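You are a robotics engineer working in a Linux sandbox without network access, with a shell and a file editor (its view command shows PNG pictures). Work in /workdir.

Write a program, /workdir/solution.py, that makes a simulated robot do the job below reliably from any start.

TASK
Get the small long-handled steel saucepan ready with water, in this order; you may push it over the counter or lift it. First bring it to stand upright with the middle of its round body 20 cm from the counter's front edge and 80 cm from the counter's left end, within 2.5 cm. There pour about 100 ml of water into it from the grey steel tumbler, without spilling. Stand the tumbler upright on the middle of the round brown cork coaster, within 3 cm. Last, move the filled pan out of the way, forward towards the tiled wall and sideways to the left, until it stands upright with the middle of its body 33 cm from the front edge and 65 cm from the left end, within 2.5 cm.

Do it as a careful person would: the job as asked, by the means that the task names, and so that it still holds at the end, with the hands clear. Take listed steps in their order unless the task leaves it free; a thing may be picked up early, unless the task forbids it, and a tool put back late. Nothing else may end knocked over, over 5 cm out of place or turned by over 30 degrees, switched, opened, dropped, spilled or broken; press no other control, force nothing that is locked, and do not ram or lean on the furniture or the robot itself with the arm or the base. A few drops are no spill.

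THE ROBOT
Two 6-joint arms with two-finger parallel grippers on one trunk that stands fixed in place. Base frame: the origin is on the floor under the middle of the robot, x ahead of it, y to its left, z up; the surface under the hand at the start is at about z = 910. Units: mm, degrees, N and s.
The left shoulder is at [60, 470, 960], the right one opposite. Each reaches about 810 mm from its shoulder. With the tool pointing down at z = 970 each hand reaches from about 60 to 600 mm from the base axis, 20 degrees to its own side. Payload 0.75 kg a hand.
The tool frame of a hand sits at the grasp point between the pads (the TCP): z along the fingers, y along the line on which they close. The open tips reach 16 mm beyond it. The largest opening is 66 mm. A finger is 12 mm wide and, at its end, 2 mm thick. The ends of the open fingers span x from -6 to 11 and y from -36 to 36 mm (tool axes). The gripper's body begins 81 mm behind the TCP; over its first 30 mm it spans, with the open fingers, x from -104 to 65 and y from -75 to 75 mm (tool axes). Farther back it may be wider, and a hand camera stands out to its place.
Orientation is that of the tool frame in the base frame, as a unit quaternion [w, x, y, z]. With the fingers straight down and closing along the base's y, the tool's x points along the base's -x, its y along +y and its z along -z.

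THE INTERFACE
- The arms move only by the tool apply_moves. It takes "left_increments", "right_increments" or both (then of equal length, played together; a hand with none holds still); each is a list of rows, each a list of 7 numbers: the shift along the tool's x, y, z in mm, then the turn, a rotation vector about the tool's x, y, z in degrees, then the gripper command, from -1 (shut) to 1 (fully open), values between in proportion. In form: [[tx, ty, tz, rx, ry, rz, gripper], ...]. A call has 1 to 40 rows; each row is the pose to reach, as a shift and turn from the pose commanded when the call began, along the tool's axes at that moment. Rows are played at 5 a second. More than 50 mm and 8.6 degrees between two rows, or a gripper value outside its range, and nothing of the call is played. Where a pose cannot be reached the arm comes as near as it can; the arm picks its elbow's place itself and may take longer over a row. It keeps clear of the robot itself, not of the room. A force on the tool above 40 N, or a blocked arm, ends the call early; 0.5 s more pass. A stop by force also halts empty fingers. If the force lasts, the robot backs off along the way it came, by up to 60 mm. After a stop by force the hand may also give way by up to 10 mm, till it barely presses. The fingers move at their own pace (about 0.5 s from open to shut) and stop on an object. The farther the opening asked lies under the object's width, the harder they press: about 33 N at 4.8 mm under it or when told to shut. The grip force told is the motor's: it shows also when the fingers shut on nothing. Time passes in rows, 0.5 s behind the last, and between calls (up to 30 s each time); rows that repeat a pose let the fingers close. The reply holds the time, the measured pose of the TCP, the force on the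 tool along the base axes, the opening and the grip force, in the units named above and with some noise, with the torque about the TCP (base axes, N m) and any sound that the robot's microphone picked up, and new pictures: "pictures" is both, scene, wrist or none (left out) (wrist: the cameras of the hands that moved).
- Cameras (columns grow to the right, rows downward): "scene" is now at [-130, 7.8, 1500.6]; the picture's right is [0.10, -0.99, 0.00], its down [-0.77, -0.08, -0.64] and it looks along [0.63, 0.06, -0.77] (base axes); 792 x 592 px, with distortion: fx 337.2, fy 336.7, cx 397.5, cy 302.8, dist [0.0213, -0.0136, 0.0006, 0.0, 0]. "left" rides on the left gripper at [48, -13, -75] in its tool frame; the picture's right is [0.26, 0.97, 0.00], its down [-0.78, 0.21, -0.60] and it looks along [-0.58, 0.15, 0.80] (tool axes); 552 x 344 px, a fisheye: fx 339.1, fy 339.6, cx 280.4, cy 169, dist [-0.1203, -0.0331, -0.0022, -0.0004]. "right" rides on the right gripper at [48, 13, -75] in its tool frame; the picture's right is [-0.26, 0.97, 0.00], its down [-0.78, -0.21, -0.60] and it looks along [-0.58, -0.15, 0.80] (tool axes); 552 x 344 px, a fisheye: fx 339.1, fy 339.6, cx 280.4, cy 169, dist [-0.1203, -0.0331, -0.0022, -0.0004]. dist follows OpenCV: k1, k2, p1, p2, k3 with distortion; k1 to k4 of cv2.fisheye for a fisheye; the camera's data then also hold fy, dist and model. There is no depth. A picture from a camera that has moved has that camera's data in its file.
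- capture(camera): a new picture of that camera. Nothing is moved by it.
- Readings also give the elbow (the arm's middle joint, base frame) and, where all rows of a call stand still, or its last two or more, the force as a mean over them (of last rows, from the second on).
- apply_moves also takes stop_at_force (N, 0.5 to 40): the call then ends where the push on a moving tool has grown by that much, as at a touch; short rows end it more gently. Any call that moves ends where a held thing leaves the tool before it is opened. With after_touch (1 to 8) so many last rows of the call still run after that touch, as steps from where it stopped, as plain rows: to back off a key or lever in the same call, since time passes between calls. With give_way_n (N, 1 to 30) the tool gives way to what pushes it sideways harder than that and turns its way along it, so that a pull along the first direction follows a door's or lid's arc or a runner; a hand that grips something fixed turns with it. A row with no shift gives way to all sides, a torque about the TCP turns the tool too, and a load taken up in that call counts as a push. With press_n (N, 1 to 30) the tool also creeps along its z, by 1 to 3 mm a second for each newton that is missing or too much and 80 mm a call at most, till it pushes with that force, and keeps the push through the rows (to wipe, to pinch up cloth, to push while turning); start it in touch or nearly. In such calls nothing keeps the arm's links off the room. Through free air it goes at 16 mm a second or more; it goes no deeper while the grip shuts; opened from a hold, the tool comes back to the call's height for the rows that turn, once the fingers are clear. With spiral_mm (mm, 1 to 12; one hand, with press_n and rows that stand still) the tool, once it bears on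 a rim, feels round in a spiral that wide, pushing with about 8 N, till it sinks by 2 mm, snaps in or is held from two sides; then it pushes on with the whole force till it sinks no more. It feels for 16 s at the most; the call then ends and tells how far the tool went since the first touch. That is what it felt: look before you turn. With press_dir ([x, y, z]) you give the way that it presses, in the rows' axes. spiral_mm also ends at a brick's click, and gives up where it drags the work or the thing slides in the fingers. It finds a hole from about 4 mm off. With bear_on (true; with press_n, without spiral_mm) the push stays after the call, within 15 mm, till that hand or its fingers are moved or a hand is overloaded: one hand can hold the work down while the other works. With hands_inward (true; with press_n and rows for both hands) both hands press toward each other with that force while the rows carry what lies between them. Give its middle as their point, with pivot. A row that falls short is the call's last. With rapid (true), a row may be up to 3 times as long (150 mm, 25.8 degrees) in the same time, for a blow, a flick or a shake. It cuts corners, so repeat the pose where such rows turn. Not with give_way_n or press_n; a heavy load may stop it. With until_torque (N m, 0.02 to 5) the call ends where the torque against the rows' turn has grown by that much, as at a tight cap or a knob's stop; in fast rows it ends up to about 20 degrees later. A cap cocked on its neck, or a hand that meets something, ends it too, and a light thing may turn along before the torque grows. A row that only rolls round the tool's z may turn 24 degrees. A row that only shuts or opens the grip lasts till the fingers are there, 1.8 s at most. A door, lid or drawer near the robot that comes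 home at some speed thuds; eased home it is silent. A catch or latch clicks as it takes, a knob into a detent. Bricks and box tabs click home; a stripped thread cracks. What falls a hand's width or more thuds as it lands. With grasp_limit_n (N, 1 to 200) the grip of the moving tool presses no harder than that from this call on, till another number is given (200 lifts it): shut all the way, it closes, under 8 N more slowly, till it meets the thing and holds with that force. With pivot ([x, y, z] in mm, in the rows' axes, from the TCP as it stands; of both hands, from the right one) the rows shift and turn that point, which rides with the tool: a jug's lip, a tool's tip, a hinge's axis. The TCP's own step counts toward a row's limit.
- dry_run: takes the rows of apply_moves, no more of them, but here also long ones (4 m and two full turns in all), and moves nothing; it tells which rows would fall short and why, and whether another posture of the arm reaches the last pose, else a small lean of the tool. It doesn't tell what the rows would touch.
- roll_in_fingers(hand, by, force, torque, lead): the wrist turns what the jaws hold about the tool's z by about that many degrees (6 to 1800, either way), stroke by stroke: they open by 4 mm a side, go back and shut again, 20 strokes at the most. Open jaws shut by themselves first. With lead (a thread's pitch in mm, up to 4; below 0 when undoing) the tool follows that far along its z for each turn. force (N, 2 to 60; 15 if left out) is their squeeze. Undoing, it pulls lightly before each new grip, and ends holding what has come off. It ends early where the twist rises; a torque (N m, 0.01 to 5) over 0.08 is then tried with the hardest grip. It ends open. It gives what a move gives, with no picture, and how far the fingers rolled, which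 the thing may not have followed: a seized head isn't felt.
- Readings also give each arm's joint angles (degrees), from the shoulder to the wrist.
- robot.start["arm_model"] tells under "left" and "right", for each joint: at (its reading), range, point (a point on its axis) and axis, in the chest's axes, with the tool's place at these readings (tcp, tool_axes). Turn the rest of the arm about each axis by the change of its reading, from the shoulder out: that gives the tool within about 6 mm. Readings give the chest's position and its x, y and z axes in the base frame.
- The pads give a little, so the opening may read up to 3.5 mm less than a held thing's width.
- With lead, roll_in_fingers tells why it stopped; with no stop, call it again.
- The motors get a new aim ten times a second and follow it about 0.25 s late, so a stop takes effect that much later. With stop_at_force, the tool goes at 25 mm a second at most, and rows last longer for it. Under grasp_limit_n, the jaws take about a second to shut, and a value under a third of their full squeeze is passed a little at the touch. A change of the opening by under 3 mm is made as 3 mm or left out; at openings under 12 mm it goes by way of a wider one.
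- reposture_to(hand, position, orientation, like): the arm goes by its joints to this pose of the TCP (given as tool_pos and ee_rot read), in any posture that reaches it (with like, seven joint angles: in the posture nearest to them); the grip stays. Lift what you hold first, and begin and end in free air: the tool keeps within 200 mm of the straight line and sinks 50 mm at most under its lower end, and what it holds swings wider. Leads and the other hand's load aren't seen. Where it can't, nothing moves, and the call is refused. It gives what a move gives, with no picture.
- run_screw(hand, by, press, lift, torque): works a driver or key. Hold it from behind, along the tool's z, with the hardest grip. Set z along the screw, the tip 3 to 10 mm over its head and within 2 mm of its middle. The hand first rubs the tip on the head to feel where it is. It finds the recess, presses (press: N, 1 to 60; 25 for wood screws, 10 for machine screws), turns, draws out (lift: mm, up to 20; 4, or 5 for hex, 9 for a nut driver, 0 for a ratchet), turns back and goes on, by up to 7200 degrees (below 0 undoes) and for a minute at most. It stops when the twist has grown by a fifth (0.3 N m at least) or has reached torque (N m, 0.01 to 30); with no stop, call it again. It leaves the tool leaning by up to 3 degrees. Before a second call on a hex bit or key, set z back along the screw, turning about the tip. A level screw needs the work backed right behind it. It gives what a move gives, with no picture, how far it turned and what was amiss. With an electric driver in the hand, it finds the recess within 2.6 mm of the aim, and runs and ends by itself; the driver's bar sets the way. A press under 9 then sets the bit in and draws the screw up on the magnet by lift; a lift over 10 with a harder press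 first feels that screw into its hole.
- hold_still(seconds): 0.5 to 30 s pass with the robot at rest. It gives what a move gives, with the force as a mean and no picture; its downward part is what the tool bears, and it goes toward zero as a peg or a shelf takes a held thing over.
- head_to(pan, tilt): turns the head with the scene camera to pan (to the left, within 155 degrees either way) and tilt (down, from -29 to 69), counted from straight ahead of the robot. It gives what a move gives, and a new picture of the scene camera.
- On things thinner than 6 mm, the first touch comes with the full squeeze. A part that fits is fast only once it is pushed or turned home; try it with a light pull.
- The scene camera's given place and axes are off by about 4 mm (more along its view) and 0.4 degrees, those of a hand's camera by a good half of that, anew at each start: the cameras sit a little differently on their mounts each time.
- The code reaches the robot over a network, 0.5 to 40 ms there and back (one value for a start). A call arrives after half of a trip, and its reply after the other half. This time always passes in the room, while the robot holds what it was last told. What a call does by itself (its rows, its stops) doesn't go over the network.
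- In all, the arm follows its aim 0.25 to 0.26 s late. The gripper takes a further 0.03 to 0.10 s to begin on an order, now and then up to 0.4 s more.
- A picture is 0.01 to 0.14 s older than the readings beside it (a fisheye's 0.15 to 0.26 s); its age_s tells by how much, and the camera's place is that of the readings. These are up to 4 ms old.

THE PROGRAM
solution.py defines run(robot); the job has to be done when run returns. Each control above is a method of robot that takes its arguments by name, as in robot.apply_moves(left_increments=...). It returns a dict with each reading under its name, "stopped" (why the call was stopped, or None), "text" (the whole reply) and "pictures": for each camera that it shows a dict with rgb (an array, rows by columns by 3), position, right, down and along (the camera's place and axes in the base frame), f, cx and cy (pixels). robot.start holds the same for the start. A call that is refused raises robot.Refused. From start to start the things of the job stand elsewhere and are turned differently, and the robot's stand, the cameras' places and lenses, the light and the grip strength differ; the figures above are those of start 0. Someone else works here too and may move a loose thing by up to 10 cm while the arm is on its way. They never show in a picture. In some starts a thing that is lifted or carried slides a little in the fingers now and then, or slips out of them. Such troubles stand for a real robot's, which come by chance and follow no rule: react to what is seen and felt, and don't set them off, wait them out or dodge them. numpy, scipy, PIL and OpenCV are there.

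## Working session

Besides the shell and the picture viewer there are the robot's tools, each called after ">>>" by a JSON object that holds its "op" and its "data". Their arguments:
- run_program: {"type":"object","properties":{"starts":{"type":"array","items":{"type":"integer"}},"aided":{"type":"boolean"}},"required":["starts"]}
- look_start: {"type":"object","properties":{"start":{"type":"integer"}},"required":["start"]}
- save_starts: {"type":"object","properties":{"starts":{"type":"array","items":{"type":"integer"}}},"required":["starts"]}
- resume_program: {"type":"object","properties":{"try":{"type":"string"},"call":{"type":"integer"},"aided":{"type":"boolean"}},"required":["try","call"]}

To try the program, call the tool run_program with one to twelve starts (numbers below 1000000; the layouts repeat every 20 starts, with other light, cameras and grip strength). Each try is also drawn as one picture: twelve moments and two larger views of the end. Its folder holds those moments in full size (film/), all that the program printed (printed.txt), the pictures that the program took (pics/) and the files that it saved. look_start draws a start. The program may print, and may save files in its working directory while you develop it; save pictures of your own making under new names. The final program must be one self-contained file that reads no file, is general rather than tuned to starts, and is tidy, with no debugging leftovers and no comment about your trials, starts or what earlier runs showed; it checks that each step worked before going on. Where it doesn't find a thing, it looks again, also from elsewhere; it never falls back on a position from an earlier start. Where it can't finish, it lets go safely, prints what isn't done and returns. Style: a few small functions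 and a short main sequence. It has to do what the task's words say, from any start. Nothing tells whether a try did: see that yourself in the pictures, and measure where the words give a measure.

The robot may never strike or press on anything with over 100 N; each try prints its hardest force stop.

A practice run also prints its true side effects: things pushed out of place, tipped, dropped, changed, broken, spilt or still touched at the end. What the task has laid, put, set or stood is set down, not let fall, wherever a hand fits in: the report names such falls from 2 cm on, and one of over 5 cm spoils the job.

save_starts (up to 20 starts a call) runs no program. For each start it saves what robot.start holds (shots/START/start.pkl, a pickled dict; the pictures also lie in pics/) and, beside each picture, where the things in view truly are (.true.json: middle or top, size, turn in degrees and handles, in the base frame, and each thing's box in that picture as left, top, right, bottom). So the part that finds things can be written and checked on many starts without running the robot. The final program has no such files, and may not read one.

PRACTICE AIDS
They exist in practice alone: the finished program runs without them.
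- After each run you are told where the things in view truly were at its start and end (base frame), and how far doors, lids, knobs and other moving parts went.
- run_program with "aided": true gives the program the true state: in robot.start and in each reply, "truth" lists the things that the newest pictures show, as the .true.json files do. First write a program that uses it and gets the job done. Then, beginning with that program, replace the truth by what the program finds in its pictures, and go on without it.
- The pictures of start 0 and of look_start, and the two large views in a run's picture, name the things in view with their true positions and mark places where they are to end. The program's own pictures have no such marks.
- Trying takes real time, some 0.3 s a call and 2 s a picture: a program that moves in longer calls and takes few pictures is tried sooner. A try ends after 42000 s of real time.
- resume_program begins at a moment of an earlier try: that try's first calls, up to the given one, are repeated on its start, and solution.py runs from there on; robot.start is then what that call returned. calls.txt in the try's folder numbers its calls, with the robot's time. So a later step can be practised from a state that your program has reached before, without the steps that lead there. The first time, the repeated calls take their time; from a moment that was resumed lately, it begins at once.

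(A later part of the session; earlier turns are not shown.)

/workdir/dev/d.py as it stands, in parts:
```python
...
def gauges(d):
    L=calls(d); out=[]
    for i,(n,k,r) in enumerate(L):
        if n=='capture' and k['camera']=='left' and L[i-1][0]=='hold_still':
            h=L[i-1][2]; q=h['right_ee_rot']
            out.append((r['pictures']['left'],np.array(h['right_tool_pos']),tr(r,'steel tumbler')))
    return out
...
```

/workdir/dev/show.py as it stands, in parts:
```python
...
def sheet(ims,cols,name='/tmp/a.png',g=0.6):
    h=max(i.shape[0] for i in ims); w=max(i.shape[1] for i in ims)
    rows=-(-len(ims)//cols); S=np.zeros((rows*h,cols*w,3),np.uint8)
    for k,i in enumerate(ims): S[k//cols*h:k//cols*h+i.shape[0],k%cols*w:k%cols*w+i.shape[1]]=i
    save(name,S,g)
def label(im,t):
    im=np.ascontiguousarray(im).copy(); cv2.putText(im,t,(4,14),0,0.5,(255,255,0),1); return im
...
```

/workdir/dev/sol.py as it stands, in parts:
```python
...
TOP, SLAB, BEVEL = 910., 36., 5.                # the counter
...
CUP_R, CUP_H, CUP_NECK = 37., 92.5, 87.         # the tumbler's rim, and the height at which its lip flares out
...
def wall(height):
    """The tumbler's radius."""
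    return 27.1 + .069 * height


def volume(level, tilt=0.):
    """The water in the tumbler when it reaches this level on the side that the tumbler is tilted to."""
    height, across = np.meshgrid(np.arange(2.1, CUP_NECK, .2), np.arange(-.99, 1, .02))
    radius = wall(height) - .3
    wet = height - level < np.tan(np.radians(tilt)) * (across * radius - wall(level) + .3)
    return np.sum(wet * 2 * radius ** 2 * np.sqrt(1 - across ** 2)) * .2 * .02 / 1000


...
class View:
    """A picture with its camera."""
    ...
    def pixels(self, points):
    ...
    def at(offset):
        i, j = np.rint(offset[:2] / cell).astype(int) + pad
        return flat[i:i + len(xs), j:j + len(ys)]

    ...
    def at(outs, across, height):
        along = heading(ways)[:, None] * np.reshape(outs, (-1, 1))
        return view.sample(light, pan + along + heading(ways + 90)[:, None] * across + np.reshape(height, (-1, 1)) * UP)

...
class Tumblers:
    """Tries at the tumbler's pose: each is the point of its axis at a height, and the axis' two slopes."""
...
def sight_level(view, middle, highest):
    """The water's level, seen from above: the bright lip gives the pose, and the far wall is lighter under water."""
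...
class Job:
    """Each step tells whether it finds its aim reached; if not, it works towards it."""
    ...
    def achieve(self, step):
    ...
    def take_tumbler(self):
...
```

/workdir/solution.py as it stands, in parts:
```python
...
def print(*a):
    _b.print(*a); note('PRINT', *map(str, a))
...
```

```bash
cd /workdir/dev; cat > l1.py <<'E'
import sys
from d import *
from sol import *
ims=[]
for a in sys.argv[1:]:
    run,s=a.split(':'); d=f'/workdir/runs/{int(run):03d}_start{s}'
    for p,mid,t in gauges(d):
        v=View(p); keep={}
        old=S.search
        def spy(*a): r=old(*a); keep['fit']=r[0]; keep['best']=r[1]; return r
        S.search=spy; lv,cl=S.sight_level(v,mid,67 if not ims or len(ims)%3==0 else 45); S.search=old
        cup=Tumblers(keep['fit'][None],CUP_H,v.eye); raw=lv+wall(lv)*cup.near[0,0,2]
        im=(255*(v.rgb/255)**.55).astype(np.uint8); c=v.pixels(keep['fit'][:3]).astype(int)
        im=cv2.resize(im,None,fx=2,fy=2,interpolation=cv2.INTER_CUBIC)
        for pts,col in ((cup.at(CUP_H,CUP_R,np.arange(0,360,10.)),(255,0,0)),(cup.at(raw,wall(raw)-.3,np.r_[130:158:6.,210:235:6.]),(0,255,0))):
            for u in v.pixels(pts)[0]: cv2.circle(im,tuple((2*u+.5).round().astype(int)),1,col,-1)
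        x0,y0=max(2*c[0]-250,0),max(2*c[1]-230,0)
        ims.append(label(im[y0:y0+460,x0:x0+500],f"{a} {volume(lv):.0f} ml lv {lv:.1f} raw {raw:.1f} cl {cl:.2f} b{keep['best']:.2f} sl {np.degrees(keep['fit'][3:]).round()} t{t['tilt']}"))
sheet(ims,3,g=1)
E
python l1.py 21:227 20:147 21:147
```

```text
(no output)
```

View /tmp/a.png

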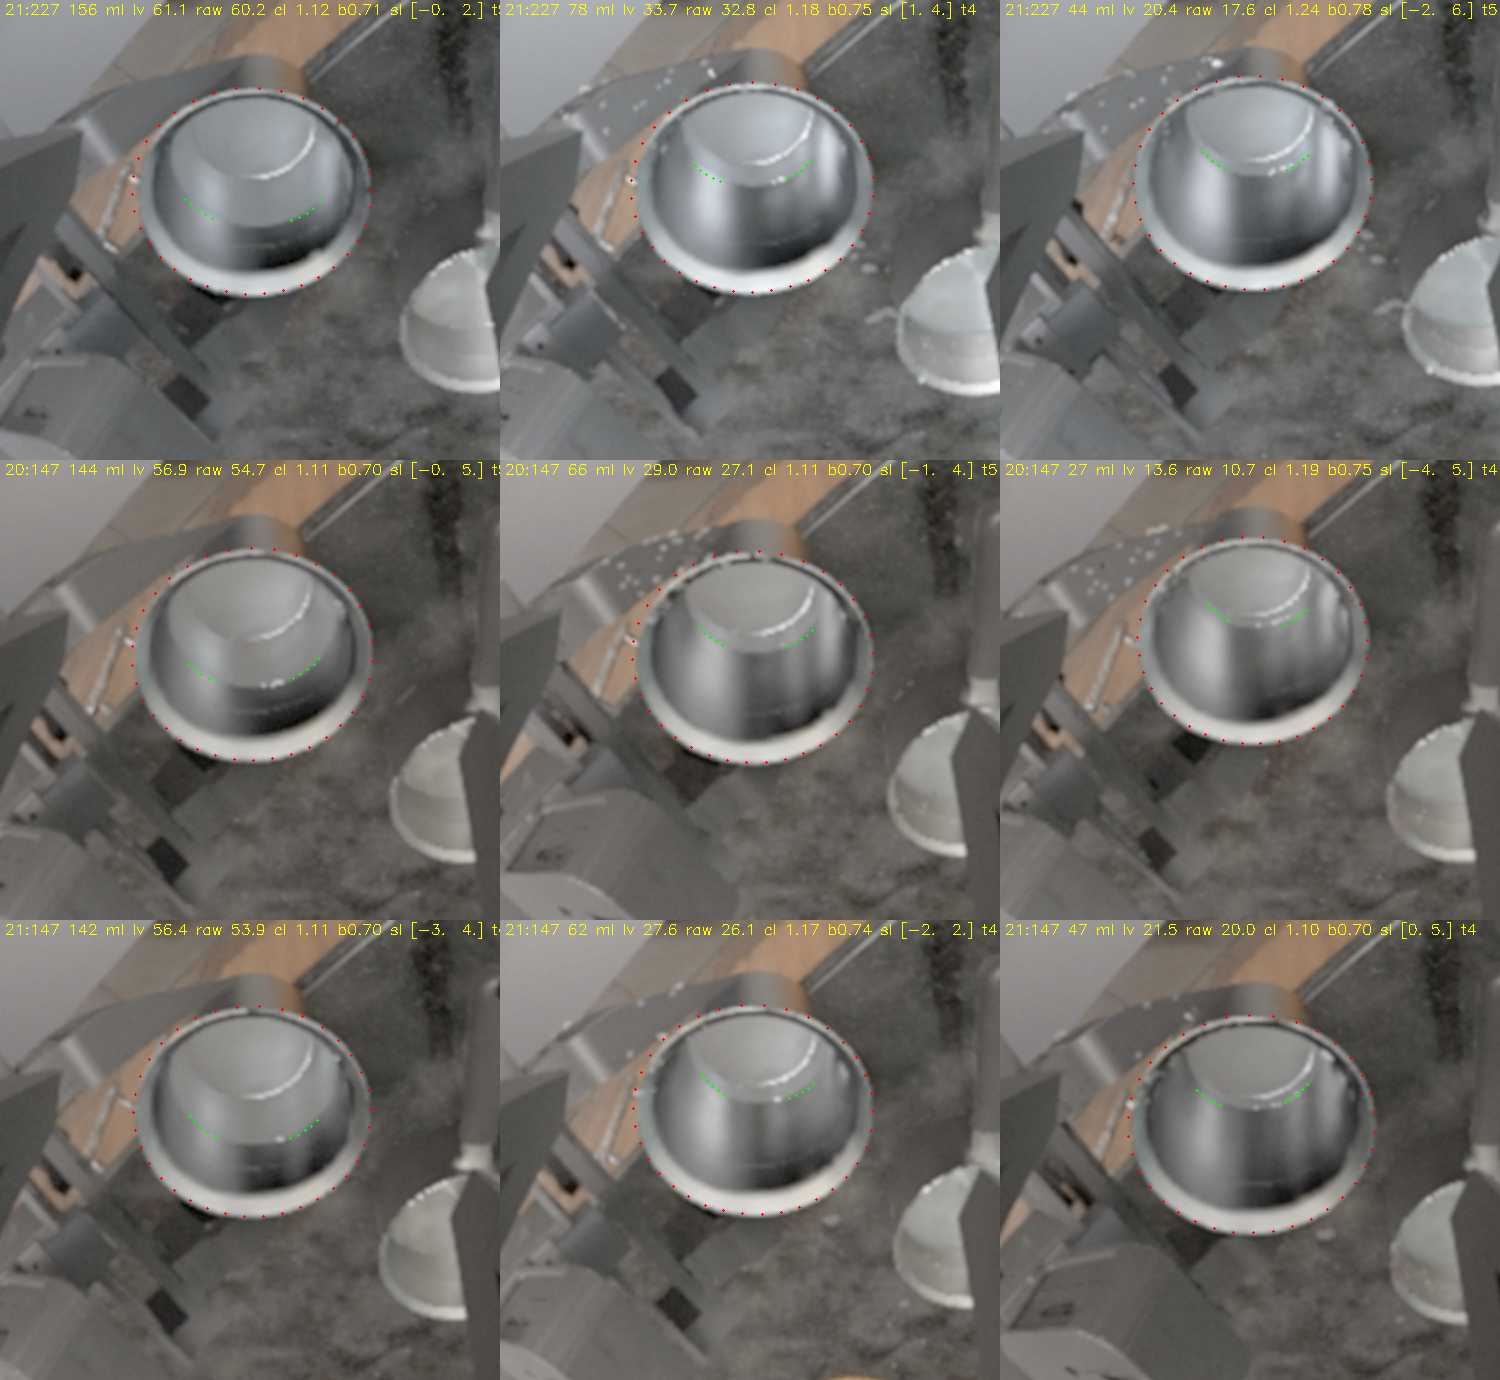

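```bash
cd /workdir/dev; cat sol.py - > ../solution.py <<'E'


def run(robot):
    job = Job(robot)
    job.achieve(job.survey)
    job.achieve(lambda: job.right.holding or job.take_tumbler())
    spot = np.array([450., -130., TOP])
    job.bring_pan = lambda: job.right.holding or job.take_tumbler()
    find = job.find
    job.find = lambda s, *w: spot if s is spot_pan else find(s, *w)
    job.achieve(job.pour)
    print("gauged", [round(volume(l)) for l in job.levels], "poured", round(volume(job.levels[0]) - volume(job.levels[-1])))
E
```

```text
(no output)
```

>>> {"op": "run_program", "data": {"starts": [267,278,257,205], "aided": true}}

```text
start 267: the program ran to its end; ended at 125 s after 59 calls; force stops 0; side effects: spilled 107 ml or g; steel tumbler is still touched; something was spilt; picture: runs/022_start267/film.png
truly, at the start (base frame, mm): milk pan middle [432.0, 365.0, 959.0], turned 90.0 degrees; granite counter top [670.0, 0.0, 910.0], turned -90.0 degrees; steel tumbler middle [505.0, -160.0, 957.0], turned 30.0 degrees; coaster middle [634.0, -130.0, 913.0], turned -167.0 degrees
truly, at the end (base frame, mm): milk pan middle [432.0, 365.0, 959.0], turned 90.0 degrees; granite counter top [670.0, 0.0, 910.0], turned -90.0 degrees; steel tumbler middle [240.0, 176.0, 1089.0], turned 49.0 degrees; coaster middle [634.0, -130.0, 913.0], turned -167.0 degrees
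truly, parts that move: kitchen scale tare button slides from 0 (shut) to 2 (open) mm: -0 at the start, -0 to -0 on the way, -0 at the end; kettle switch turns from 0 (shut) to 14 (open) degrees: 0 at the start, 0 to 0 on the way, 0 at the end; induction plate heat dial turns from 210 (shut) to 0 (open) degrees: 210 at the start, 210 to 210 on the way, 210 at the end; narrow unit drawer slides from 0 (shut) to 475 (open) mm: 0 at the start, 0 to 0 on the way, 0 at the end
gauged [150, 63, 51] poured 100

start 278: the program ran to its end; ended at 222 s after 105 calls; force stops 0; side effects: spilled 97 ml or g; steel tumbler is still touched; something was spilt; steel tumbler does not stay where it was left; picture: runs/022_start278/film.png
truly, at the start (base frame, mm): milk pan middle [424.0, 447.0, 959.0], turned 90.0 degrees; granite counter top [670.0, 0.0, 910.0], turned -90.0 degrees; steel tumbler middle [567.0, -136.0, 957.0], turned 135.0 degrees; coaster middle [555.0, 6.0, 913.0], turned -88.0 degrees
truly, at the end (base frame, mm): milk pan middle [424.0, 447.0, 959.0], turned 90.0 degrees; granite counter top [670.0, 0.0, 910.0], turned -90.0 degrees; steel tumbler middle [249.0, 162.0, 1102.0], turned 157.0 degrees; coaster middle [555.0, 6.0, 913.0], turned -88.0 degrees
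truly, parts that move: kitchen scale tare button slides from 0 (shut) to 2 (open) mm: -0 at the start, -0 to -0 on the way, -0 at the end; kettle switch turns from 0 (shut) to 14 (open) degrees: 0 at the start, 0 to 0 on the way, 0 at the end; grinder dial turns from 0 (shut) to 144 (open) degrees: 0 at the start, 0 to 0 on the way, 0 at the end; kettle lid turns from 0 (shut) to 82 (open) degrees: -0 at the start, -0 to -0 on the way, -0 at the end; induction plate heat dial turns from 210 (shut) to 0 (open) degrees: 210 at the start, 210 to 210 on the way, 210 at the end; narrow unit drawer slides from 0 (shut) to 475 (open) mm: 0 at the start, 0 to 0 on the way, 0 at the end
Trouble: the tumbler has slid in the fingers
gauged [140, 62, 59, 38] poured 102

start 257: the program ran to its end; ended at 165 s after 76 calls; force stops 0; side effects: spilled 105 ml or g; steel tumbler is still touched; something was spilt; picture: runs/022_start257/film.png
truly, at the start (base frame, mm): milk pan middle [358.0, 253.0, 959.0], turned 90.0 degrees; granite counter top [620.0, 0.0, 910.0], turned -90.0 degrees; steel tumbler middle [352.0, 8.0, 957.0], turned -176.0 degrees; coaster middle [652.0, -100.0, 913.0], turned -8.0 degrees; kitchen scale tare button middle [528.0, 459.0, 929.0], slid to -0.0 (shut 0.0, open 2.0); tea strainer middle [635.0, -470.0, 934.0], turned -2.0 degrees; teaspoon middle [605.0, -305.0, 918.0], turned 6.0 degrees; induction plate heat dial middle [569.0, -760.0, 947.0], turned to 210.0 degrees (shut 210.0, open 0.0)
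truly, at the end (base frame, mm): milk pan middle [358.0, 253.0, 959.0], turned 90.0 degrees; granite counter top [620.0, 0.0, 910.0], turned -90.0 degrees; steel tumbler middle [242.0, 164.0, 1093.0], turned -174.0 degrees; coaster middle [652.0, -100.0, 913.0], turned -8.0 degrees; kitchen scale tare button middle [528.0, 459.0, 929.0], slid to -0.0 (shut 0.0, open 2.0)
truly, parts that move: kitchen scale tare button slides from 0 (shut) to 2 (open) mm: -0 at the start, -0 to -0 on the way, -0 at the end; induction plate heat dial turns from 210 (shut) to 0 (open) degrees: 210 at the start, 210 to 210 on the way, 210 at the end; kettle switch turns from 0 (shut) to 14 (open) degrees: 0 at the start, 0 to 0 on the way, 0 at the end; grinder dial turns from 0 (shut) to 144 (open) degrees: 0 at the start, 0 to 0 on the way, 0 at the end; narrow unit drawer slides from 0 (shut) to 475 (open) mm: 0 at the start, 0 to 0 on the way, 0 at the end; kettle lid turns from 0 (shut) to 82 (open) degrees: -0 at the start, -0 to -0 on the way, -0 at the end
gauged [149, 75, 62, 49] poured 100

start 205: the program ran to its end; ended at 122 s after 59 calls; force stops 0; side effects: spilled 98 ml or g; steel tumbler is still touched; something was spilt; picture: runs/022_start205/film.png
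truly, at the start (base frame, mm): milk pan middle [550.0, 170.0, 959.0], turned 90.0 degrees; granite counter top [670.0, -100.0, 910.0], turned -90.0 degrees; steel tumbler middle [486.0, -269.0, 957.0], turned -37.0 degrees; coaster middle [716.0, -111.0, 913.0], turned 75.0 degrees; kitchen scale tare button middle [578.0, 359.0, 929.0], slid to -0.0 (shut 0.0, open 2.0); kitchen scale middle [660.0, 420.0, 919.0], turned -86.0 degrees; mortar middle [640.0, 660.0, 955.0], turned -90.0 degrees; top drawer middle [522.0, 540.0, 779.0], slid to 0.0 (shut 0.0, open 475.0)
truly, at the end (base frame, mm): milk pan middle [550.0, 170.0, 959.0], turned 90.0 degrees; granite counter top [670.0, -100.0, 910.0], turned -90.0 degrees; steel tumbler middle [246.0, 164.0, 1098.0], turned -1.0 degrees; coaster middle [716.0, -111.0, 913.0], turned 75.0 degrees; kitchen scale tare button middle [578.0, 359.0, 929.0], slid to -0.0 (shut 0.0, open 2.0)
truly, parts that move: kitchen scale tare button slides from 0 (shut) to 2 (open) mm: -0 at the start, -0 to -0 on the way, -0 at the end; top drawer slides from 0 (shut) to 475 (open) mm: 0 at the start, 0 to 0 on the way, 0 at the end; kettle switch turns from 0 (shut) to 14 (open) degrees: 0 at the start, 0 to 0 on the way, 0 at the end; narrow unit drawer slides from 0 (shut) to 475 (open) mm: 0 at the start, 0 to 0 on the way, 0 at the end; kettle lid turns from 0 (shut) to 82 (open) degrees: -0 at the start, -0 to -0 on the way, -0 at the end; grinder dial turns from 0 (shut) to 144 (open) degrees: 0 at the start, 0 to 0 on the way, 0 at the end
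gauged [142, 54, 40] poured 102
```

```bash
cd /workdir/dev; sed -n '/^# -* the arms/,$p' sol.py; python -m pyflakes sol.py 2>&1 | head; wc -l sol.py
```

```text
# ---------------------------------------------------------------- the arms

class Arm:
    """One arm. Every move starts from the newest reading, so what the soft joints sag is made up."""

    def __init__(self, robot, reading, side, shoulder_y):
        self.robot, self.reading, self.side = robot, reading, side
        self.shoulder = np.array([60., shoulder_y, 960.])
        self.grip = 1.

    @property
    def place(self):
        return np.array(self.reading[self.side + "_tool_pos"], float)

    @property
    def turn(self):
        return Rotation.from_quat(np.roll(self.reading[self.side + "_ee_rot"], -1))

    @property
    def opening(self):
        return self.reading[self.side + "_opening"]

    @property
    def holding(self):
        return self.grip < 0 and self.opening > 12

    def azimuth(self, point, bend=0.):
        """The tool's heading at a point, with the wrist bent sideways by about that much."""
        x, y, _ = point - self.shoulder
        return np.degrees(np.arctan2(y, x)) + bend * (1 - .9 * HAND / np.hypot(x, y))

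    def unstretched(self, place, most):
        """The place, brought nearer by up to so many mm where it would stretch the arm."""
        return place - np.clip(apart(place, self.shoulder) - 738, 0, most) * heading(self.azimuth(place))

    def view(self):
        return View(self.robot.capture(camera=self.side)["pictures"][self.side])

    def arc(self, place, turn, shares):
        """Shifts and turns on an arc round the shoulder, along which the wrist's bend changes evenly."""
        swing, back = self.azimuth(place) - self.azimuth(self.place), self.turn.inv()
        start, end = self.place - self.shoulder, spin(-swing).apply(place - self.shoulder)
        places = spin(shares * swing).apply(start + np.outer(shares, end - start))
        twists = Rotation.from_rotvec(np.outer(shares, (back * spin(-swing) * turn).as_rotvec()))
        return back.apply(places - start), (back * spin(shares * swing) * self.turn * twists).as_rotvec(degrees=True)

    def glide(self, place, turn, seconds):
        """One smooth move; tells whether the arm got through it."""
        shares = np.r_[1 - np.cos(np.linspace(0, np.pi, min(int(5 * seconds) + 2, 40))[1:]), 2] / 2
        rows = np.column_stack([*self.arc(place, turn, shares), np.full(len(shares), self.grip)]).tolist()
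        reply = self.robot.apply_moves(**{self.side + "_increments": rows})
        self.reading.update(reply)
        if self.grip < 0 and not self.holding:
            raise Trouble(f"the {self.side} hand holds nothing")
        return not reply["stopped"] and not any("out of reach" in key for key in reply)

    def move(self, place, turn=None, speed=100., within=30.):
        """Go there, and again while the reading isn't within so many mm."""
        turn = self.turn if turn is None else turn
        for _ in range(4):
            swing = (self.turn.inv() * turn).magnitude()
            through = self.glide(place, turn, max(np.linalg.norm(place - self.place) / speed, swing / .4, .4))
            miss = np.linalg.norm(self.place - place)
            if through and miss < within:
                return
        if miss > max(within, 15):
            raise Trouble(f"the {self.side} hand can't get to {place.round()}")

    def fingers(self, grip):
        self.grip = grip
        self.glide(self.place, self.turn, .8)

    def take(self, width):
        self.fingers(-1.)
        if abs(self.opening - width) > 7:
            self.fingers(1.)
            raise Trouble(f"the {self.side} hand has a wrong grip")

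    def touch_down(self, expected):
        """Sink in small steps until the hand stops following, or slides down what it holds; then ease the push."""
        gaps = 6 * [np.inf] + [self.place[2] - expected]
        while gaps[-1] > -10 and gaps[-7] - gaps[-1] > 6 and (gaps[-1] > 16 or gaps[-3] - gaps[-1] > 3.5):
            self.glide(self.place - 5 * UP, self.turn, 0.)
            gaps.append(self.place[2] - expected)
        if gaps[-1] > 30:
            raise Trouble(f"something is under the {self.side} hand")
        self.glide(self.place + 10 * UP, self.turn, 0.)

    def park(self):
        """Open, back away from what is near, and go out of the head camera's way."""
        home = self.shoulder + [200, 0, 210]
        if self.grip < 1:
            self.fingers(1.)
        if self.place[2] < TOP + 140:
            self.move(self.place - self.turn.apply(100 * UP) + 10 * UP, speed=50)
        if np.linalg.norm(self.place - home) > 30:
            self.move(home, aim(0, 90), speed=130)


# ---------------------------------------------------------------- the job

class Job:
    """Each step tells whether it finds its aim reached; if not, it works towards it."""

    def __init__(self, robot):
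        self.robot, self.reading = robot, dict(robot.start)
        self.left, self.right = Arm(robot, self.reading, "left", 470.), Arm(robot, self.reading, "right", -470.)
        self.mount = np.eye(3)
        self.corner = self.worktop = self.cup_area = None
        self.offset = self.width = None         # of the last grip: from the place as seen to that as read; the opening
        self.slid, self.lean = np.zeros(3), 0.  # how the tumbler has moved in the fingers since
        self.levels, self.tilt = [], None       # the water's levels in the tumbler, and the last tilt that it poured at

    def achieve(self, step):
        for _ in range(14):
            try:
                self.clear_view()
                if step():
                    return True
            except (Trouble, self.robot.Refused) as why:
                print("Trouble:", why)
        return False

    def clear_view(self):
        self.left.park()
        if self.right.holding:
            self.carry(WAIT_AT)
            self.mind_grip()
        else:
            self.right.park()

    def look(self, pan, tilt):
        self.reading.update(self.robot.head_to(pan=pan, tilt=tilt))
        return View(self.reading["pictures"]["scene"], self.mount)

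    def find(self, spot, *where):
        for look in LOOKS:
            found, clarity = spot(self.look(*look), *where)
            if clarity > 1:
                return found
        raise Trouble(f"can't see the {spot.__name__[5:]}")

    def confirm(self, spot, place):
        if apart(self.find(spot, around(place)), place) > 15:
            raise Trouble(f"the {spot.__name__[5:]} has moved")

    def measured(self, from_front, from_left):
        return self.corner + [from_front, -from_left, 0]

    def survey(self):
        self.mount = self.look(*LOOKS[0]).mount_error() @ self.mount
        self.corner = self.find(spot_corner)
        self.worktop = self.cup_area = np.array([self.measured(30, 1400), self.measured(420, 330)])
        return True

    # The pan

    def take_handle(self, pan):
        way = self.find(spot_handle, pan)
        place, turn = pan + HANDLE_OUT * heading(way) + HANDLE_H * UP, aim(way + 180, HANDLE_PITCH)
        for back, within in ((115, 30), (55, 6), (28, 6)):
            self.left.move(place - turn.apply(back * UP), turn, speed=130, within=within)
            self.confirm(spot_pan, pan)
        self.left.move(place, turn, speed=60, within=4)
        self.left.take(27)
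        return way

    def slide_pan(self, measures):
        """Slide the pan to a place, turning its handle towards the shoulder."""
        arm, goal = self.left, self.measured(*measures)
        pan = self.find(spot_pan, self.worktop)
        if apart(pan, goal) < 11:
            return True
        swing = (arm.azimuth(goal) - self.take_handle(pan)) % 360 - 180
        height = arm.place[2] + 1
        for _ in range(3):
            pan = self.find(spot_pan, around(pan))
            if apart(pan, goal) < 5:
                break
            lever, facing = arm.place - pan, arm.turn
            for share in np.linspace(0, 1, int(max(apart(goal, pan) / 50, abs(swing) / 15)) + 2)[1:]:
                place = pan + share * (goal - pan) + spin(share * swing).apply(lever)
                arm.move(np.r_[place[:2], height], spin(share * swing) * facing, 40, 30 if share < 1 else 5)
            pan, swing = goal, 0.
        return False

    # The tumbler

    def strayed(self, height):
        """How far the tumbler's axis, at a height, has moved in the fingers."""
        tipped = Rotation.from_euler("y", self.lean, degrees=True).apply(UP) - UP
        return self.slid + (height - CUP_GRIP) * tipped

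    def upright(self, place, height, short=0.):
        """The right hand's pose for the upright tumbler at a height over a place, or so much short of it."""
        far, up = apart(place, self.right.shoulder), height - self.slid[2]
        way = self.right.azimuth(place, 0 if place is GAUGE_AT else np.interp(far, [650, 740], [20, 10]))
        flattest = np.interp(up, [10, 40, CARRY_H], [39, 22, 28])       # keeps the hand off the counter
        steepest = np.interp(far - short + .3 * up, [660, 775], [58, 23])   # keeps the wrist in reach
        turn = aim(way, max(min(CUP_PITCH - self.lean, steepest), flattest))
        grip = place + (height - CUP_GRIP) * UP + cup_frame(turn).apply(CUP_GRIP * UP - self.strayed(0))
        return self.right.unstretched(grip - short * heading(way), 14), turn

    def take_tumbler(self):
        arm, self.slid, self.lean = self.right, np.zeros(3), 0.
        place = self.find(spot_tumbler, self.cup_area)
        for height, within in ((CARRY_H, 30), (CUP_GRIP + 12, 6)):
            arm.move(*self.upright(place, height, 80), within=within)
            self.confirm(spot_tumbler, place)
        middle, turn = self.upright(place, CUP_GRIP)
        for stops in ((60, 36), (0,)):
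            starts = [np.r_[middle + [x, y, 0], 0, 0] for x in (-10, 10) for y in (-10, 10)]
            fit, clarity = sight_outline(arm.view(), starts, (10, 10, 8, .04, .04))
            if clarity < 1:
                raise Trouble("the tumbler isn't in front of the hand")
            middle = fit[:3]
            for short in stops:
                arm.move(middle - cup_frame(turn).apply([short, 0, 0]), turn, speed=40)
        arm.take(2 * wall(CUP_GRIP))
        self.offset, self.width = arm.place - place - CUP_GRIP * UP, arm.opening

    def see_seat(self):
        """See how the tumbler sits in the fingers. As it tapers, their opening tells best how far it has risen."""
        arm, view = self.right, self.right.view()
        back, risen = cup_frame(arm.turn).inv(), (self.width - arm.opening) / .17
        view.eye, view.axes = back.apply(view.eye - arm.place), back.apply(view.axes)
        starts = [[x, 0, risen + .8 * x, slope, 0] for x in (-2, -15) for slope in (-.6, -.3, 0, .3)]
        (ahead, _, _, slope, _), clarity = sight_outline(view, starts, (6, 1.5, 6, .1, .012))
        if clarity > 1:
            self.slid = np.array([ahead, 0, risen + .8 * ahead])
            self.lean += np.clip(np.degrees(np.arctan(slope)) - self.lean, -12, 12)     # more takes a second look

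    def mind_grip(self):
        """Stand the tumbler down, to be taken anew, if it has slid or turned far."""
        self.see_seat()
        if not (-22 < self.slid[0] < 8 and -20 < self.slid[2] < 15 and -15 < self.lean < 12):
            self.let_go()
            raise Trouble("the tumbler has slid in the fingers")

    def carry(self, place):
        """Raise the tumbler clear of the pan and its handle, then take it over a place."""
        arm = self.right
        if arm.place[2] + self.slid[2] < TOP + CARRY_H - 20:
            arm.move(np.r_[arm.place[:2], TOP + CARRY_H - self.slid[2]], speed=60, within=10)
            self.see_seat()
        if arm.reading["right_joint angles"][4] < -20:      # bent for pouring: it comes round only with the arm out
            arm.move(*self.upright(GAUGE_AT, CARRY_H))
        arm.move(*self.upright(place, CARRY_H), within=10)

    def set_down(self, place):
        for within in (30, 5):
            self.see_seat()
            goal, turn = self.upright(place + self.offset, CUP_GRIP)
            self.right.move(goal + 28 * UP, turn, speed=40, within=within)
        self.right.touch_down(goal[2])
        self.cup_area = around(place)
        self.right.park()

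    def gauge(self):
        """Show the tumbler to the left hand's camera; gives the water in it."""
        self.carry(GAUGE_AT)
        self.mind_grip()
        self.carry(GAUGE_AT)
        middle = self.right.place + cup_frame(self.right.turn).apply(self.slid)
        for aside, above in ((0, 160), (12, 150), (-12, 150)):
            way = self.left.azimuth(middle) + aside
            self.left.move(middle + above * UP - 60 * heading(way), aim(way, 84), speed=130, within=8)
            self.robot.hold_still(seconds=1)
            level, clarity = sight_level(self.left.view(), middle, 67 if self.tilt is None else self.levels[0] - 14)
            if clarity > 1:
                self.levels.append(level)
                return volume(level)
        raise Trouble("can't see the water in the tumbler")

    def over_pan(self, pan, tilt, height):
        """The right hand's pose for the tumbler rolled to a tilt, with its lip over the pan."""
        way, pitches = self.right.azimuth(pan, -24), np.radians([CUP_PITCH - self.lean, POUR_PITCH])
        roll = np.arccos(min((np.cos(np.radians(tilt)) - np.sin(pitches).prod()) / np.cos(pitches).prod(), .97))
        turn = aim(way, POUR_PITCH, -np.degrees(roll))
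        grip = pan + 8 * heading(way) - 72 * heading(way + 90) + height * UP
        return self.right.unstretched(grip - cup_frame(turn).apply(self.strayed(CUP_H)), 22), turn

    def tip(self, pan, tilt):
        """Pour at a tilt and come back; gives the tilt that was read."""
        arm = self.right
        arm.move(*self.over_pan(pan, 20, CARRY_H))
        self.mind_grip()
        arm.move(*self.over_pan(pan, 20, 165), within=6)
        self.confirm(spot_pan, pan)
        arm.glide(*self.over_pan(pan, tilt, 145), 6.)
        self.robot.hold_still(seconds=1.5)
        axis = (arm.turn * aim(0, CUP_PITCH - self.lean).inv()).apply(UP)
        arm.move(*self.over_pan(pan, 20, CARRY_H), within=12)
        return np.degrees(np.arccos(axis[2]))

    # The steps

    def bring_pan(self):
        """The tumbler is taken up first, as it may stand in the pan's way."""
        if not self.right.holding:
            self.take_tumbler()
            return False
        return self.slide_pan(POUR_AT)

    def pour(self):
        """Pour most of the water by the tumbler's shape, then the rest by what that tilt has really kept."""
        if not self.bring_pan():
            return False
        pan = self.find(spot_pan, self.worktop)
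        for _ in range(4):
            kept = self.gauge()
            keep = volume(self.levels[0]) - AMOUNT
            if kept < keep + 8:
                return True
            margin = 9 if self.tilt is None else volume(CUP_NECK, self.tilt) - kept + 4
            self.tilt = self.tip(pan, tilt_that_keeps(keep + margin))
        return False

    def stand_tumbler(self):
        mat = self.find(spot_coaster, self.worktop + [[0, 0, MAT_H], [140, 0, MAT_H]])
        if self.right.holding:
            for height, short in ((CARRY_H, 110), (110, 30)):
                self.right.move(*self.upright(mat, height, short))
                self.confirm(spot_coaster, mat)
            self.set_down(mat)
        elif apart(self.find(spot_tumbler, self.cup_area), mat) < 20:
            return True
        else:
            self.take_tumbler()
        return False

    def move_pan_aside(self):
        return self.slide_pan(END_AT) and self.stand_tumbler()

    def let_go(self):
        if self.right.holding:
            self.carry(self.measured(*SPARE_AT))
            self.set_down(self.measured(*SPARE_AT))
        return True


def run(robot):
    job = Job(robot)
    steps = [job.survey, job.bring_pan, job.pour, job.stand_tumbler, job.move_pan_aside]
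    while steps and job.achieve(steps[0]):
        steps.pop(0)
    if steps:
        job.achieve(job.let_go)
        print("Not done:", ", ".join(step.__name__.replace("_", " ") for step in steps))
    else:
        print(f"Done, with {volume(job.levels[0]) - volume(job.levels[-1]):.0f} ml in the pan.")
python3.13: No module named pyflakes
655 sol.py
```

```bash
cd /workdir && cp dev/sol.py solution.py && wc -l solution.py && cat solution.py | sed -n 1,330p
```

```text
655 solution.py
"""Bring the saucepan to its place, pour 100 ml into it, stand the tumbler on the coaster, move the pan aside.

The head's camera finds the things. The right hand holds the tumbler. The left hand slides the pan by its handle,
and its camera reads the water's level in the tumbler.
Units: mm, degrees, ml. A place is a point on the counter top, in the base frame.
"""
import cv2
import numpy as np
from scipy.ndimage import maximum_filter1d
from scipy.spatial.transform import Rotation

POUR_AT, END_AT = (200., 800.), (330., 650.)    # the pan's places, from the front edge and from the left end
SPARE_AT = 110., 980.                           # where the tumbler can be stood meanwhile, clear of the pan
AMOUNT = 100.

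TOP, SLAB, BEVEL = 910., 36., 5.                # the counter
PAN_R, PAN_H = 69.5, 70.                        # the pan's rim
CUP_R, CUP_H, CUP_NECK = 37., 92.5, 87.         # the tumbler's rim, and the height at which its lip flares out
MAT_R, MAT_H = 50., 6.                          # the coaster

HANDLE_OUT, HANDLE_H, HANDLE_PITCH = 140., 71., 65.     # where and how the handle is held
CUP_GRIP, CUP_PITCH, POUR_PITCH = 40., 28., 15.         # where and how the tumbler is held
CARRY_H = 185.
WAIT_AT, GAUGE_AT = np.array([440., -470., TOP]), np.array([235., 165., TOP])   # where the tumbler is held up
LOOKS = (10, 42), (28, 48), (-8, 50)            # the head's pan and tilt
HAND = 200.                                     # from the wrist to the TCP
UP = np.array([0., 0., 1.])


class Trouble(Exception):
    """A step has to be begun again."""


# ---------------------------------------------------------------- geometry

def heading(angle):
    a = np.radians(angle)
    return np.stack([np.cos(a), np.sin(a), 0 * a], -1)


def unit(v):
    return v / np.linalg.norm(v, axis=-1, keepdims=True)


def apart(a, b):
    return np.linalg.norm((a - b)[:2])


def around(place):
    """The area in which to look for a thing that was at this place."""
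    return place + [[-130, -130, 0], [130, 130, 0]]


def grid(xs, ys, z):
    return np.stack(np.meshgrid(xs, ys, [z], indexing="ij"), -1)[:, :, 0]


def spin(angle):
    return Rotation.from_rotvec(np.multiply.outer(angle, UP), degrees=True)


def aim(azimuth, pitch, roll=0.):
    """The tool's orientation; the pitch counts down from level."""
    return Rotation.from_euler("ZYZ", [azimuth, 90 + pitch, roll], degrees=True)


def cup_frame(turn):
    """The tumbler's axes as it is first gripped by a tool so turned: x points ahead and z up its axis."""
    return turn * aim(0, CUP_PITCH).inv()


def wall(height):
    """The tumbler's radius."""
    return 27.1 + .069 * height


def volume(level, tilt=0.):
    """The water in the tumbler when it reaches this level on the side that the tumbler is tilted to."""
    height, across = np.meshgrid(np.arange(2.1, CUP_NECK, .2), np.arange(-.99, 1, .02))
    radius = wall(height) - .3
    wet = height - level < np.tan(np.radians(tilt)) * (across * radius - wall(level) + .3)
    return np.sum(wet * 2 * radius ** 2 * np.sqrt(1 - across ** 2)) * .2 * .02 / 1000


def tilt_that_keeps(amount):
    tilts = np.arange(88., 29, -2)
    return np.interp(amount, [volume(CUP_NECK, tilt) for tilt in tilts], tilts)


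# ---------------------------------------------------------------- pictures

class View:
    """A picture with its camera."""

    def __init__(self, picture, mount=np.eye(3)):
        self.rgb = np.asarray(picture["rgb"], np.float32)
        self.brown = self.rgb[..., 0] - self.rgb[..., 2]
        self.light = np.log((self.rgb.mean(2) - 2 * (self.brown - 40).clip(0)).clip(30 * (self.brown > 40)) + 12)
        self.eye = np.array(picture["position"], float)
        self.axes = mount @ [picture["right"], picture["down"], picture["along"]]
        self.matrix = np.array([[picture["f"], 0, picture["cx"]], [0, picture["fy"], picture["cy"]], [0, 0, 1.]])
        self.dist = np.array(picture["dist"], float)
        self.fisheye = picture["model"] == "fisheye"

    def pixels(self, points):
        x, y, z = np.moveaxis((points - self.eye) @ self.axes.T, -1, 0)
        k = self.dist
        if self.fisheye:
            r = np.hypot(x, y) + 1e-9
            t = np.minimum(np.arctan2(r, z), 1.25)
            s = t * np.polyval([*k[::-1], 1], t * t) / r
            u, v = x * s, y * s
        else:
            x, y = x / np.maximum(z, 1), y / np.maximum(z, 1)
            r2 = np.minimum(x * x + y * y, 3)
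            s = np.polyval([k[4], k[1], k[0], 1], r2)
            u = x * s + 2 * k[2] * x * y + k[3] * (r2 + 2 * x * x)
            v = y * s + 2 * k[3] * x * y + k[2] * (r2 + 2 * y * y)
        return np.stack([u, v, np.ones_like(u)], -1) @ self.matrix[:2].T

    def sample(self, image, points):
        """The image's values at a table of points; NaN outside the picture."""
        at = self.pixels(points).astype(np.float32)
        return cv2.remap(image, at, None, cv2.INTER_LINEAR, borderValue=(np.nan,) * 3)

    def step(self, image, points, across):
        return np.nan_to_num(self.sample(image, points + across) - self.sample(image, points - across))

    def mount_error(self):
        """The turn of the scene camera that makes the room's straight lines run along the base axes."""
        ends = cv2.createLineSegmentDetector().detect(self.rgb.mean(2).astype(np.uint8))[0].reshape(-1, 2, 2)
        length = np.linalg.norm(ends[:, 0] - ends[:, 1], axis=1)
        ends, length = ends[length > 15], length[length > 15]
        flat = cv2.undistortPoints(ends.reshape(-1, 1, 2), self.matrix, self.dist).reshape(-1, 2, 2)
        rays = unit(np.dstack([flat, np.ones((len(flat), 2))]) @ self.axes)
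        normal, lever = unit(np.cross(rays[:, 0], rays[:, 1])), np.sqrt(1.01 - rays.mean(1) ** 2)
        turn, each = Rotation.identity(), np.arange(len(ends))
        for width in (.02, .015, .01, .007, .005, .005, .005):
            turned = turn.apply(normal)
            axis = (np.abs(turned) / lever).argmin(1)
            miss = (turned / lever)[each, axis]
            slope = np.cross(turned, np.eye(3)[axis]) / lever[each, axis, None]
            weighted = slope.T * length ** 1.5 / (1 + (miss / width) ** 2) ** 2
            turn = Rotation.from_rotvec(-np.linalg.solve(weighted @ slope + 100 * np.eye(3), weighted @ miss)) * turn
        return turn.apply(self.axes) @ self.axes.T


def peak(values, score, reach):
    """The middle of a score's highest peak, and its height."""
    best = score.argmax()
    weight = (score - score[best] / 2).clip(0) * (np.abs(values - values[best]) <= reach)
    return values @ weight / (weight.sum() + 1e-9), score[best]


# The spot_ and sight_ functions give what they find and its clarity, which is over 1 where it can be trusted.

def spot_corner(view):
    """The counter's front left corner: its front stands out against the wood, its end against the wall."""
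    xs, ys = np.arange(150., 600), np.arange(450., 1250, 1.5)
    brown = np.log((view.rgb[..., 0] + 25) / (view.rgb[..., 2] + 25))
    steps = view.step(brown, grid(xs, np.arange(-400., 500, 5), TOP - SLAB), 3 * heading(180))
    front, clear_front = peak(xs, steps.clip(-.3, .3).mean(1) / .3, 6)
    steps = view.step(view.light, grid(front + np.arange(30, 720, 5), ys, TOP), 4.5 * heading(90))
    left, clear_left = peak(ys, steps.clip(-.4, .4).mean(0) / .4, 9)
    return np.array([front, left + BEVEL, TOP]), min(clear_front, clear_left) / .3


def ring_scores(view, image, radii, cap, xs, ys, z):
    """For each middle on a grid: how much higher the image is, all round, at a pair's first radius than its second."""
    cell = xs[1] - xs[0]
    pad = int(np.max(radii) / cell) + 2
    flat = view.sample(image, grid(*(a[0] + cell * np.arange(-pad, len(a) + pad) for a in (xs, ys)), z))

    def at(offset):
        i, j = np.rint(offset[:2] / cell).astype(int) + pad
        return flat[i:i + len(xs), j:j + len(ys)]

    ways = heading(np.arange(0, 360, 7.5))
    return np.min([sum(np.nan_to_num(at(way * high) - at(way * low)).clip(-cap, cap) for way in ways)
                   for high, low in radii], 0) / (cap * len(ways))


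def spot_round(view, area, image, height, radii, cap, least):
    (x0, y0, z), (x1, y1, _) = area
    xs, ys = np.arange(x0, x1, 2.), np.arange(y0, y1, 2.)
    score = ring_scores(view, image, radii, cap, xs, ys, z + height)
    i, j = np.unravel_index(score.argmax(), score.shape)
    xs, ys = xs[i] + np.arange(-8, 8.1, .5), ys[j] + np.arange(-8, 8.1, .5)
    fine = ring_scores(view, image, radii, 3 * cap, xs, ys, z + height)
    weight = (fine - .8 * fine.max()).clip(0) + 1e-9
    return np.tensordot(weight, grid(xs, ys, z), 2) / weight.sum(), score.max() / least


def spot_pan(view, area):
    """A bright bowl on the dark counter."""
    return spot_round(view, area, view.light, PAN_H, [(PAN_R - 3, PAN_R + 4), (PAN_R - 25, PAN_R + 15)], .5, .48)


def spot_tumbler(view, area):
    """A bright ring with a dark inside."""
    return spot_round(view, area, view.light, CUP_H, [(CUP_R - 2, CUP_R + 4.5), (CUP_R - 2, CUP_R - 10.5)], .4, .43)


def spot_coaster(view, area):
    """A brown disc."""
    return spot_round(view, area, view.brown, -MAT_H / 2, [(MAT_R - 6, MAT_R + 6)], 30, .48)


def spot_handle(view, pan):
    """The way that the pan's dark handle points: it begins with a bright ferrule, runs on evenly and has a hole."""
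    ways, light = np.arange(40., 240), cv2.GaussianBlur(view.light, (0, 0), .7)

    def at(outs, across, height):
        along = heading(ways)[:, None] * np.reshape(outs, (-1, 1))
        return view.sample(light, pan + along + heading(ways + 90)[:, None] * across + np.reshape(height, (-1, 1)) * UP)

    beside = at([98, 104, 110], -5, 64), at([80, 84, 88], 17, 54), at([80, 84, 88], -17, 54)
    ferrule = maximum_filter1d(np.nan_to_num(at([76, 80, 84], 0, 54).mean(1) - np.mean(beside, 2).max(0)), 9)
    outs = np.arange(105., 195, 3)
    uneven = np.abs(np.diff([at(outs, across, 29 + .34 * outs) for across in range(-8, 9, 2)])).mean((0, 2))
    outs = np.arange(200., 214, 2)
    beside = [at(outs + x, y, 99) for x, y, _ in 8 * heading(np.arange(0, 360, 60))]
    hole = np.nan_to_num(np.min(beside, 0) - at(outs, 0, 99)).max(1)
    score = np.sqrt(ferrule.clip(0, .5) * (.1 + hole.clip(0, .4))) / np.maximum(uneven / .018, 1) ** 2
    return peak(ways, np.nan_to_num(score) / .2, 3)


class Tumblers:
    """Tries at the tumbler's pose: each is the point of its axis at a height, and the axis' two slopes."""

    def __init__(self, tries, height, eye):
        self.axis = unit(np.c_[tries[:, 3:], np.ones(len(tries))])[:, None]
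        self.foot = tries[:, None, :3] - height * self.axis
        self.side = unit(np.cross(self.axis, eye - self.foot))
        self.near = np.cross(self.side, self.axis)
        up, out = (np.sum((eye - self.foot) * way, -1) for way in (self.axis, self.near))
        self.flank = np.degrees(np.arccos((wall(up) / out).clip(-1, 1)))

    def at(self, height, radius, angle):
        """Points on each try; the angle counts from the eye's side."""
        out = heading(angle) * np.expand_dims(radius, -1)
        return self.foot + self.axis * np.expand_dims(height, -1) + self.near * out[..., :1] + self.side * out[..., 1:2]


def search(score, starts, spread, blur):
    """Cross-entropy search from each start, with ever less blur; gives the best try and its score."""
    random, ends = np.random.default_rng(0), []
    for mean in starts:
        scatter = np.diag(np.square(spread))
        for count, width in zip([1500] + 17 * [300], np.geomspace(blur, 1, 18)):
            tries = random.multivariate_normal(mean, scatter, count)
            best = tries[score(tries, width).argsort()[-25:]]
            scatter = (scatter + (best - mean).T @ (best - mean) / len(best)) / 2
            mean = best.mean(0)
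        ends.append(mean)
    scores = score(np.array(ends), 1)
    return ends[scores.argmax()], scores.max()


def sight_outline(view, starts, spread):
    """The tumbler's pose, seen from the side: its flanks, foot and rim are sharp, and all within them is blurred."""
    light = np.log(view.rgb + 25)
    fine = cv2.GaussianBlur(light, (0, 0), 1) - cv2.GaussianBlur(light, (0, 0), 2.5)
    across, along = (np.abs(cv2.Sobel(fine, -1, *order)).mean(2) for order in ((1, 0), (0, 1)))
    edges = np.dstack([across - .7 * along, along - .7 * across]).clip(0)
    edges /= edges + 1.5 * np.median(across)
    band = np.ones((3, int(1700 / apart(view.eye, starts[0][:3]))))
    clutter = cv2.dilate((cv2.GaussianBlur(edges, (0, 0), 1.5)[..., 0] - .45).clip(0), band)
    heights, arc = np.linspace(3, 86, 28), np.linspace(-60, 60, 16)

    def trace(image, points):
        lengths = np.linalg.norm(np.gradient(view.pixels(points), axis=1), axis=2)
        return np.nansum(view.sample(image, points) * lengths.clip(0, 16), 1)

    def score(tries, blur):
        cups, sharp = Tumblers(tries, CUP_GRIP, view.eye), cv2.GaussianBlur(edges, (0, 0), blur) - .3 + .015 * blur
        total = trace(sharp[..., 1], cups.at(1.2, 25.5, arc)) + trace(sharp[..., 1], cups.at(CUP_H, CUP_R, arc))
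        for flank in (cups.flank, -cups.flank):
            total += trace(sharp[..., 0], cups.at(heights, wall(heights) + .3, flank))
            total -= 2 * trace(clutter, cups.at(heights, wall(heights), .55 * flank))
        return total - np.sum(((tries[:, None] - starts) / spread) ** 2, 2).min(1)

    fit, best = search(score, np.array(starts), spread, 4.5)
    return fit, best / 95


def sight_level(view, middle, highest):
    """The water's level, seen from above: the bright lip gives the pose, and the far wall is lighter under water."""
    def score(tries, blur):
        cups, ring, far = Tumblers(tries, CUP_H, view.eye), np.arange(0., 360, 7.5), np.linspace(100, 260, 24)
        rim, neck = cups.at(CUP_H, CUP_R, ring), cups.at(CUP_NECK + .5, 32.8, far)
        lighter = cups.at(CUP_H, CUP_R - .7, ring) - rim, cups.at(CUP_NECK + 1, 33.3, far) - neck
        steps = view.step(view.rgb, np.hstack([rim, neck]), blur * np.hstack(lighter)).mean(2)
        return np.mean(steps / (np.abs(steps) + 12), 1)

    starts = [np.r_[middle + [x, y, CUP_H - CUP_GRIP], 0, 0] for x in (-9, 9) for y in (-9, 9)]
    fit, best = search(score, starts, (9, 9, 10, .08, .08), 7)
    cup, heights = Tumblers(fit[None], CUP_H, view.eye), np.arange(3., highest + 2, .25)[:, None]
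    lines = cup.at(heights, wall(heights) - .3, np.arange(160., 206, 1.5))
    dark = np.percentile(np.nan_to_num(view.sample(view.rgb, lines)).mean(2), 15, axis=1) + 1
    level, contrast = peak(heights[6:-6, 0], np.log(dark[:-12] / dark[12:]), 3)
    return level - wall(level) * cup.near[0, 0, 2], min(best / .63, contrast / .18)


# ---------------------------------------------------------------- the arms

class Arm:
    """One arm. Every move starts from the newest reading, so what the soft joints sag is made up."""

    def __init__(self, robot, reading, side, shoulder_y):
        self.robot, self.reading, self.side = robot, reading, side
        self.shoulder = np.array([60., shoulder_y, 960.])
        self.grip = 1.

    @property
    def place(self):
        return np.array(self.reading[self.side + "_tool_pos"], float)

    @property
    def turn(self):
        return Rotation.from_quat(np.roll(self.reading[self.side + "_ee_rot"], -1))

    @property
    def opening(self):
        return self.reading[self.side + "_opening"]

    @property
    def holding(self):
        return self.grip < 0 and self.opening > 12
```

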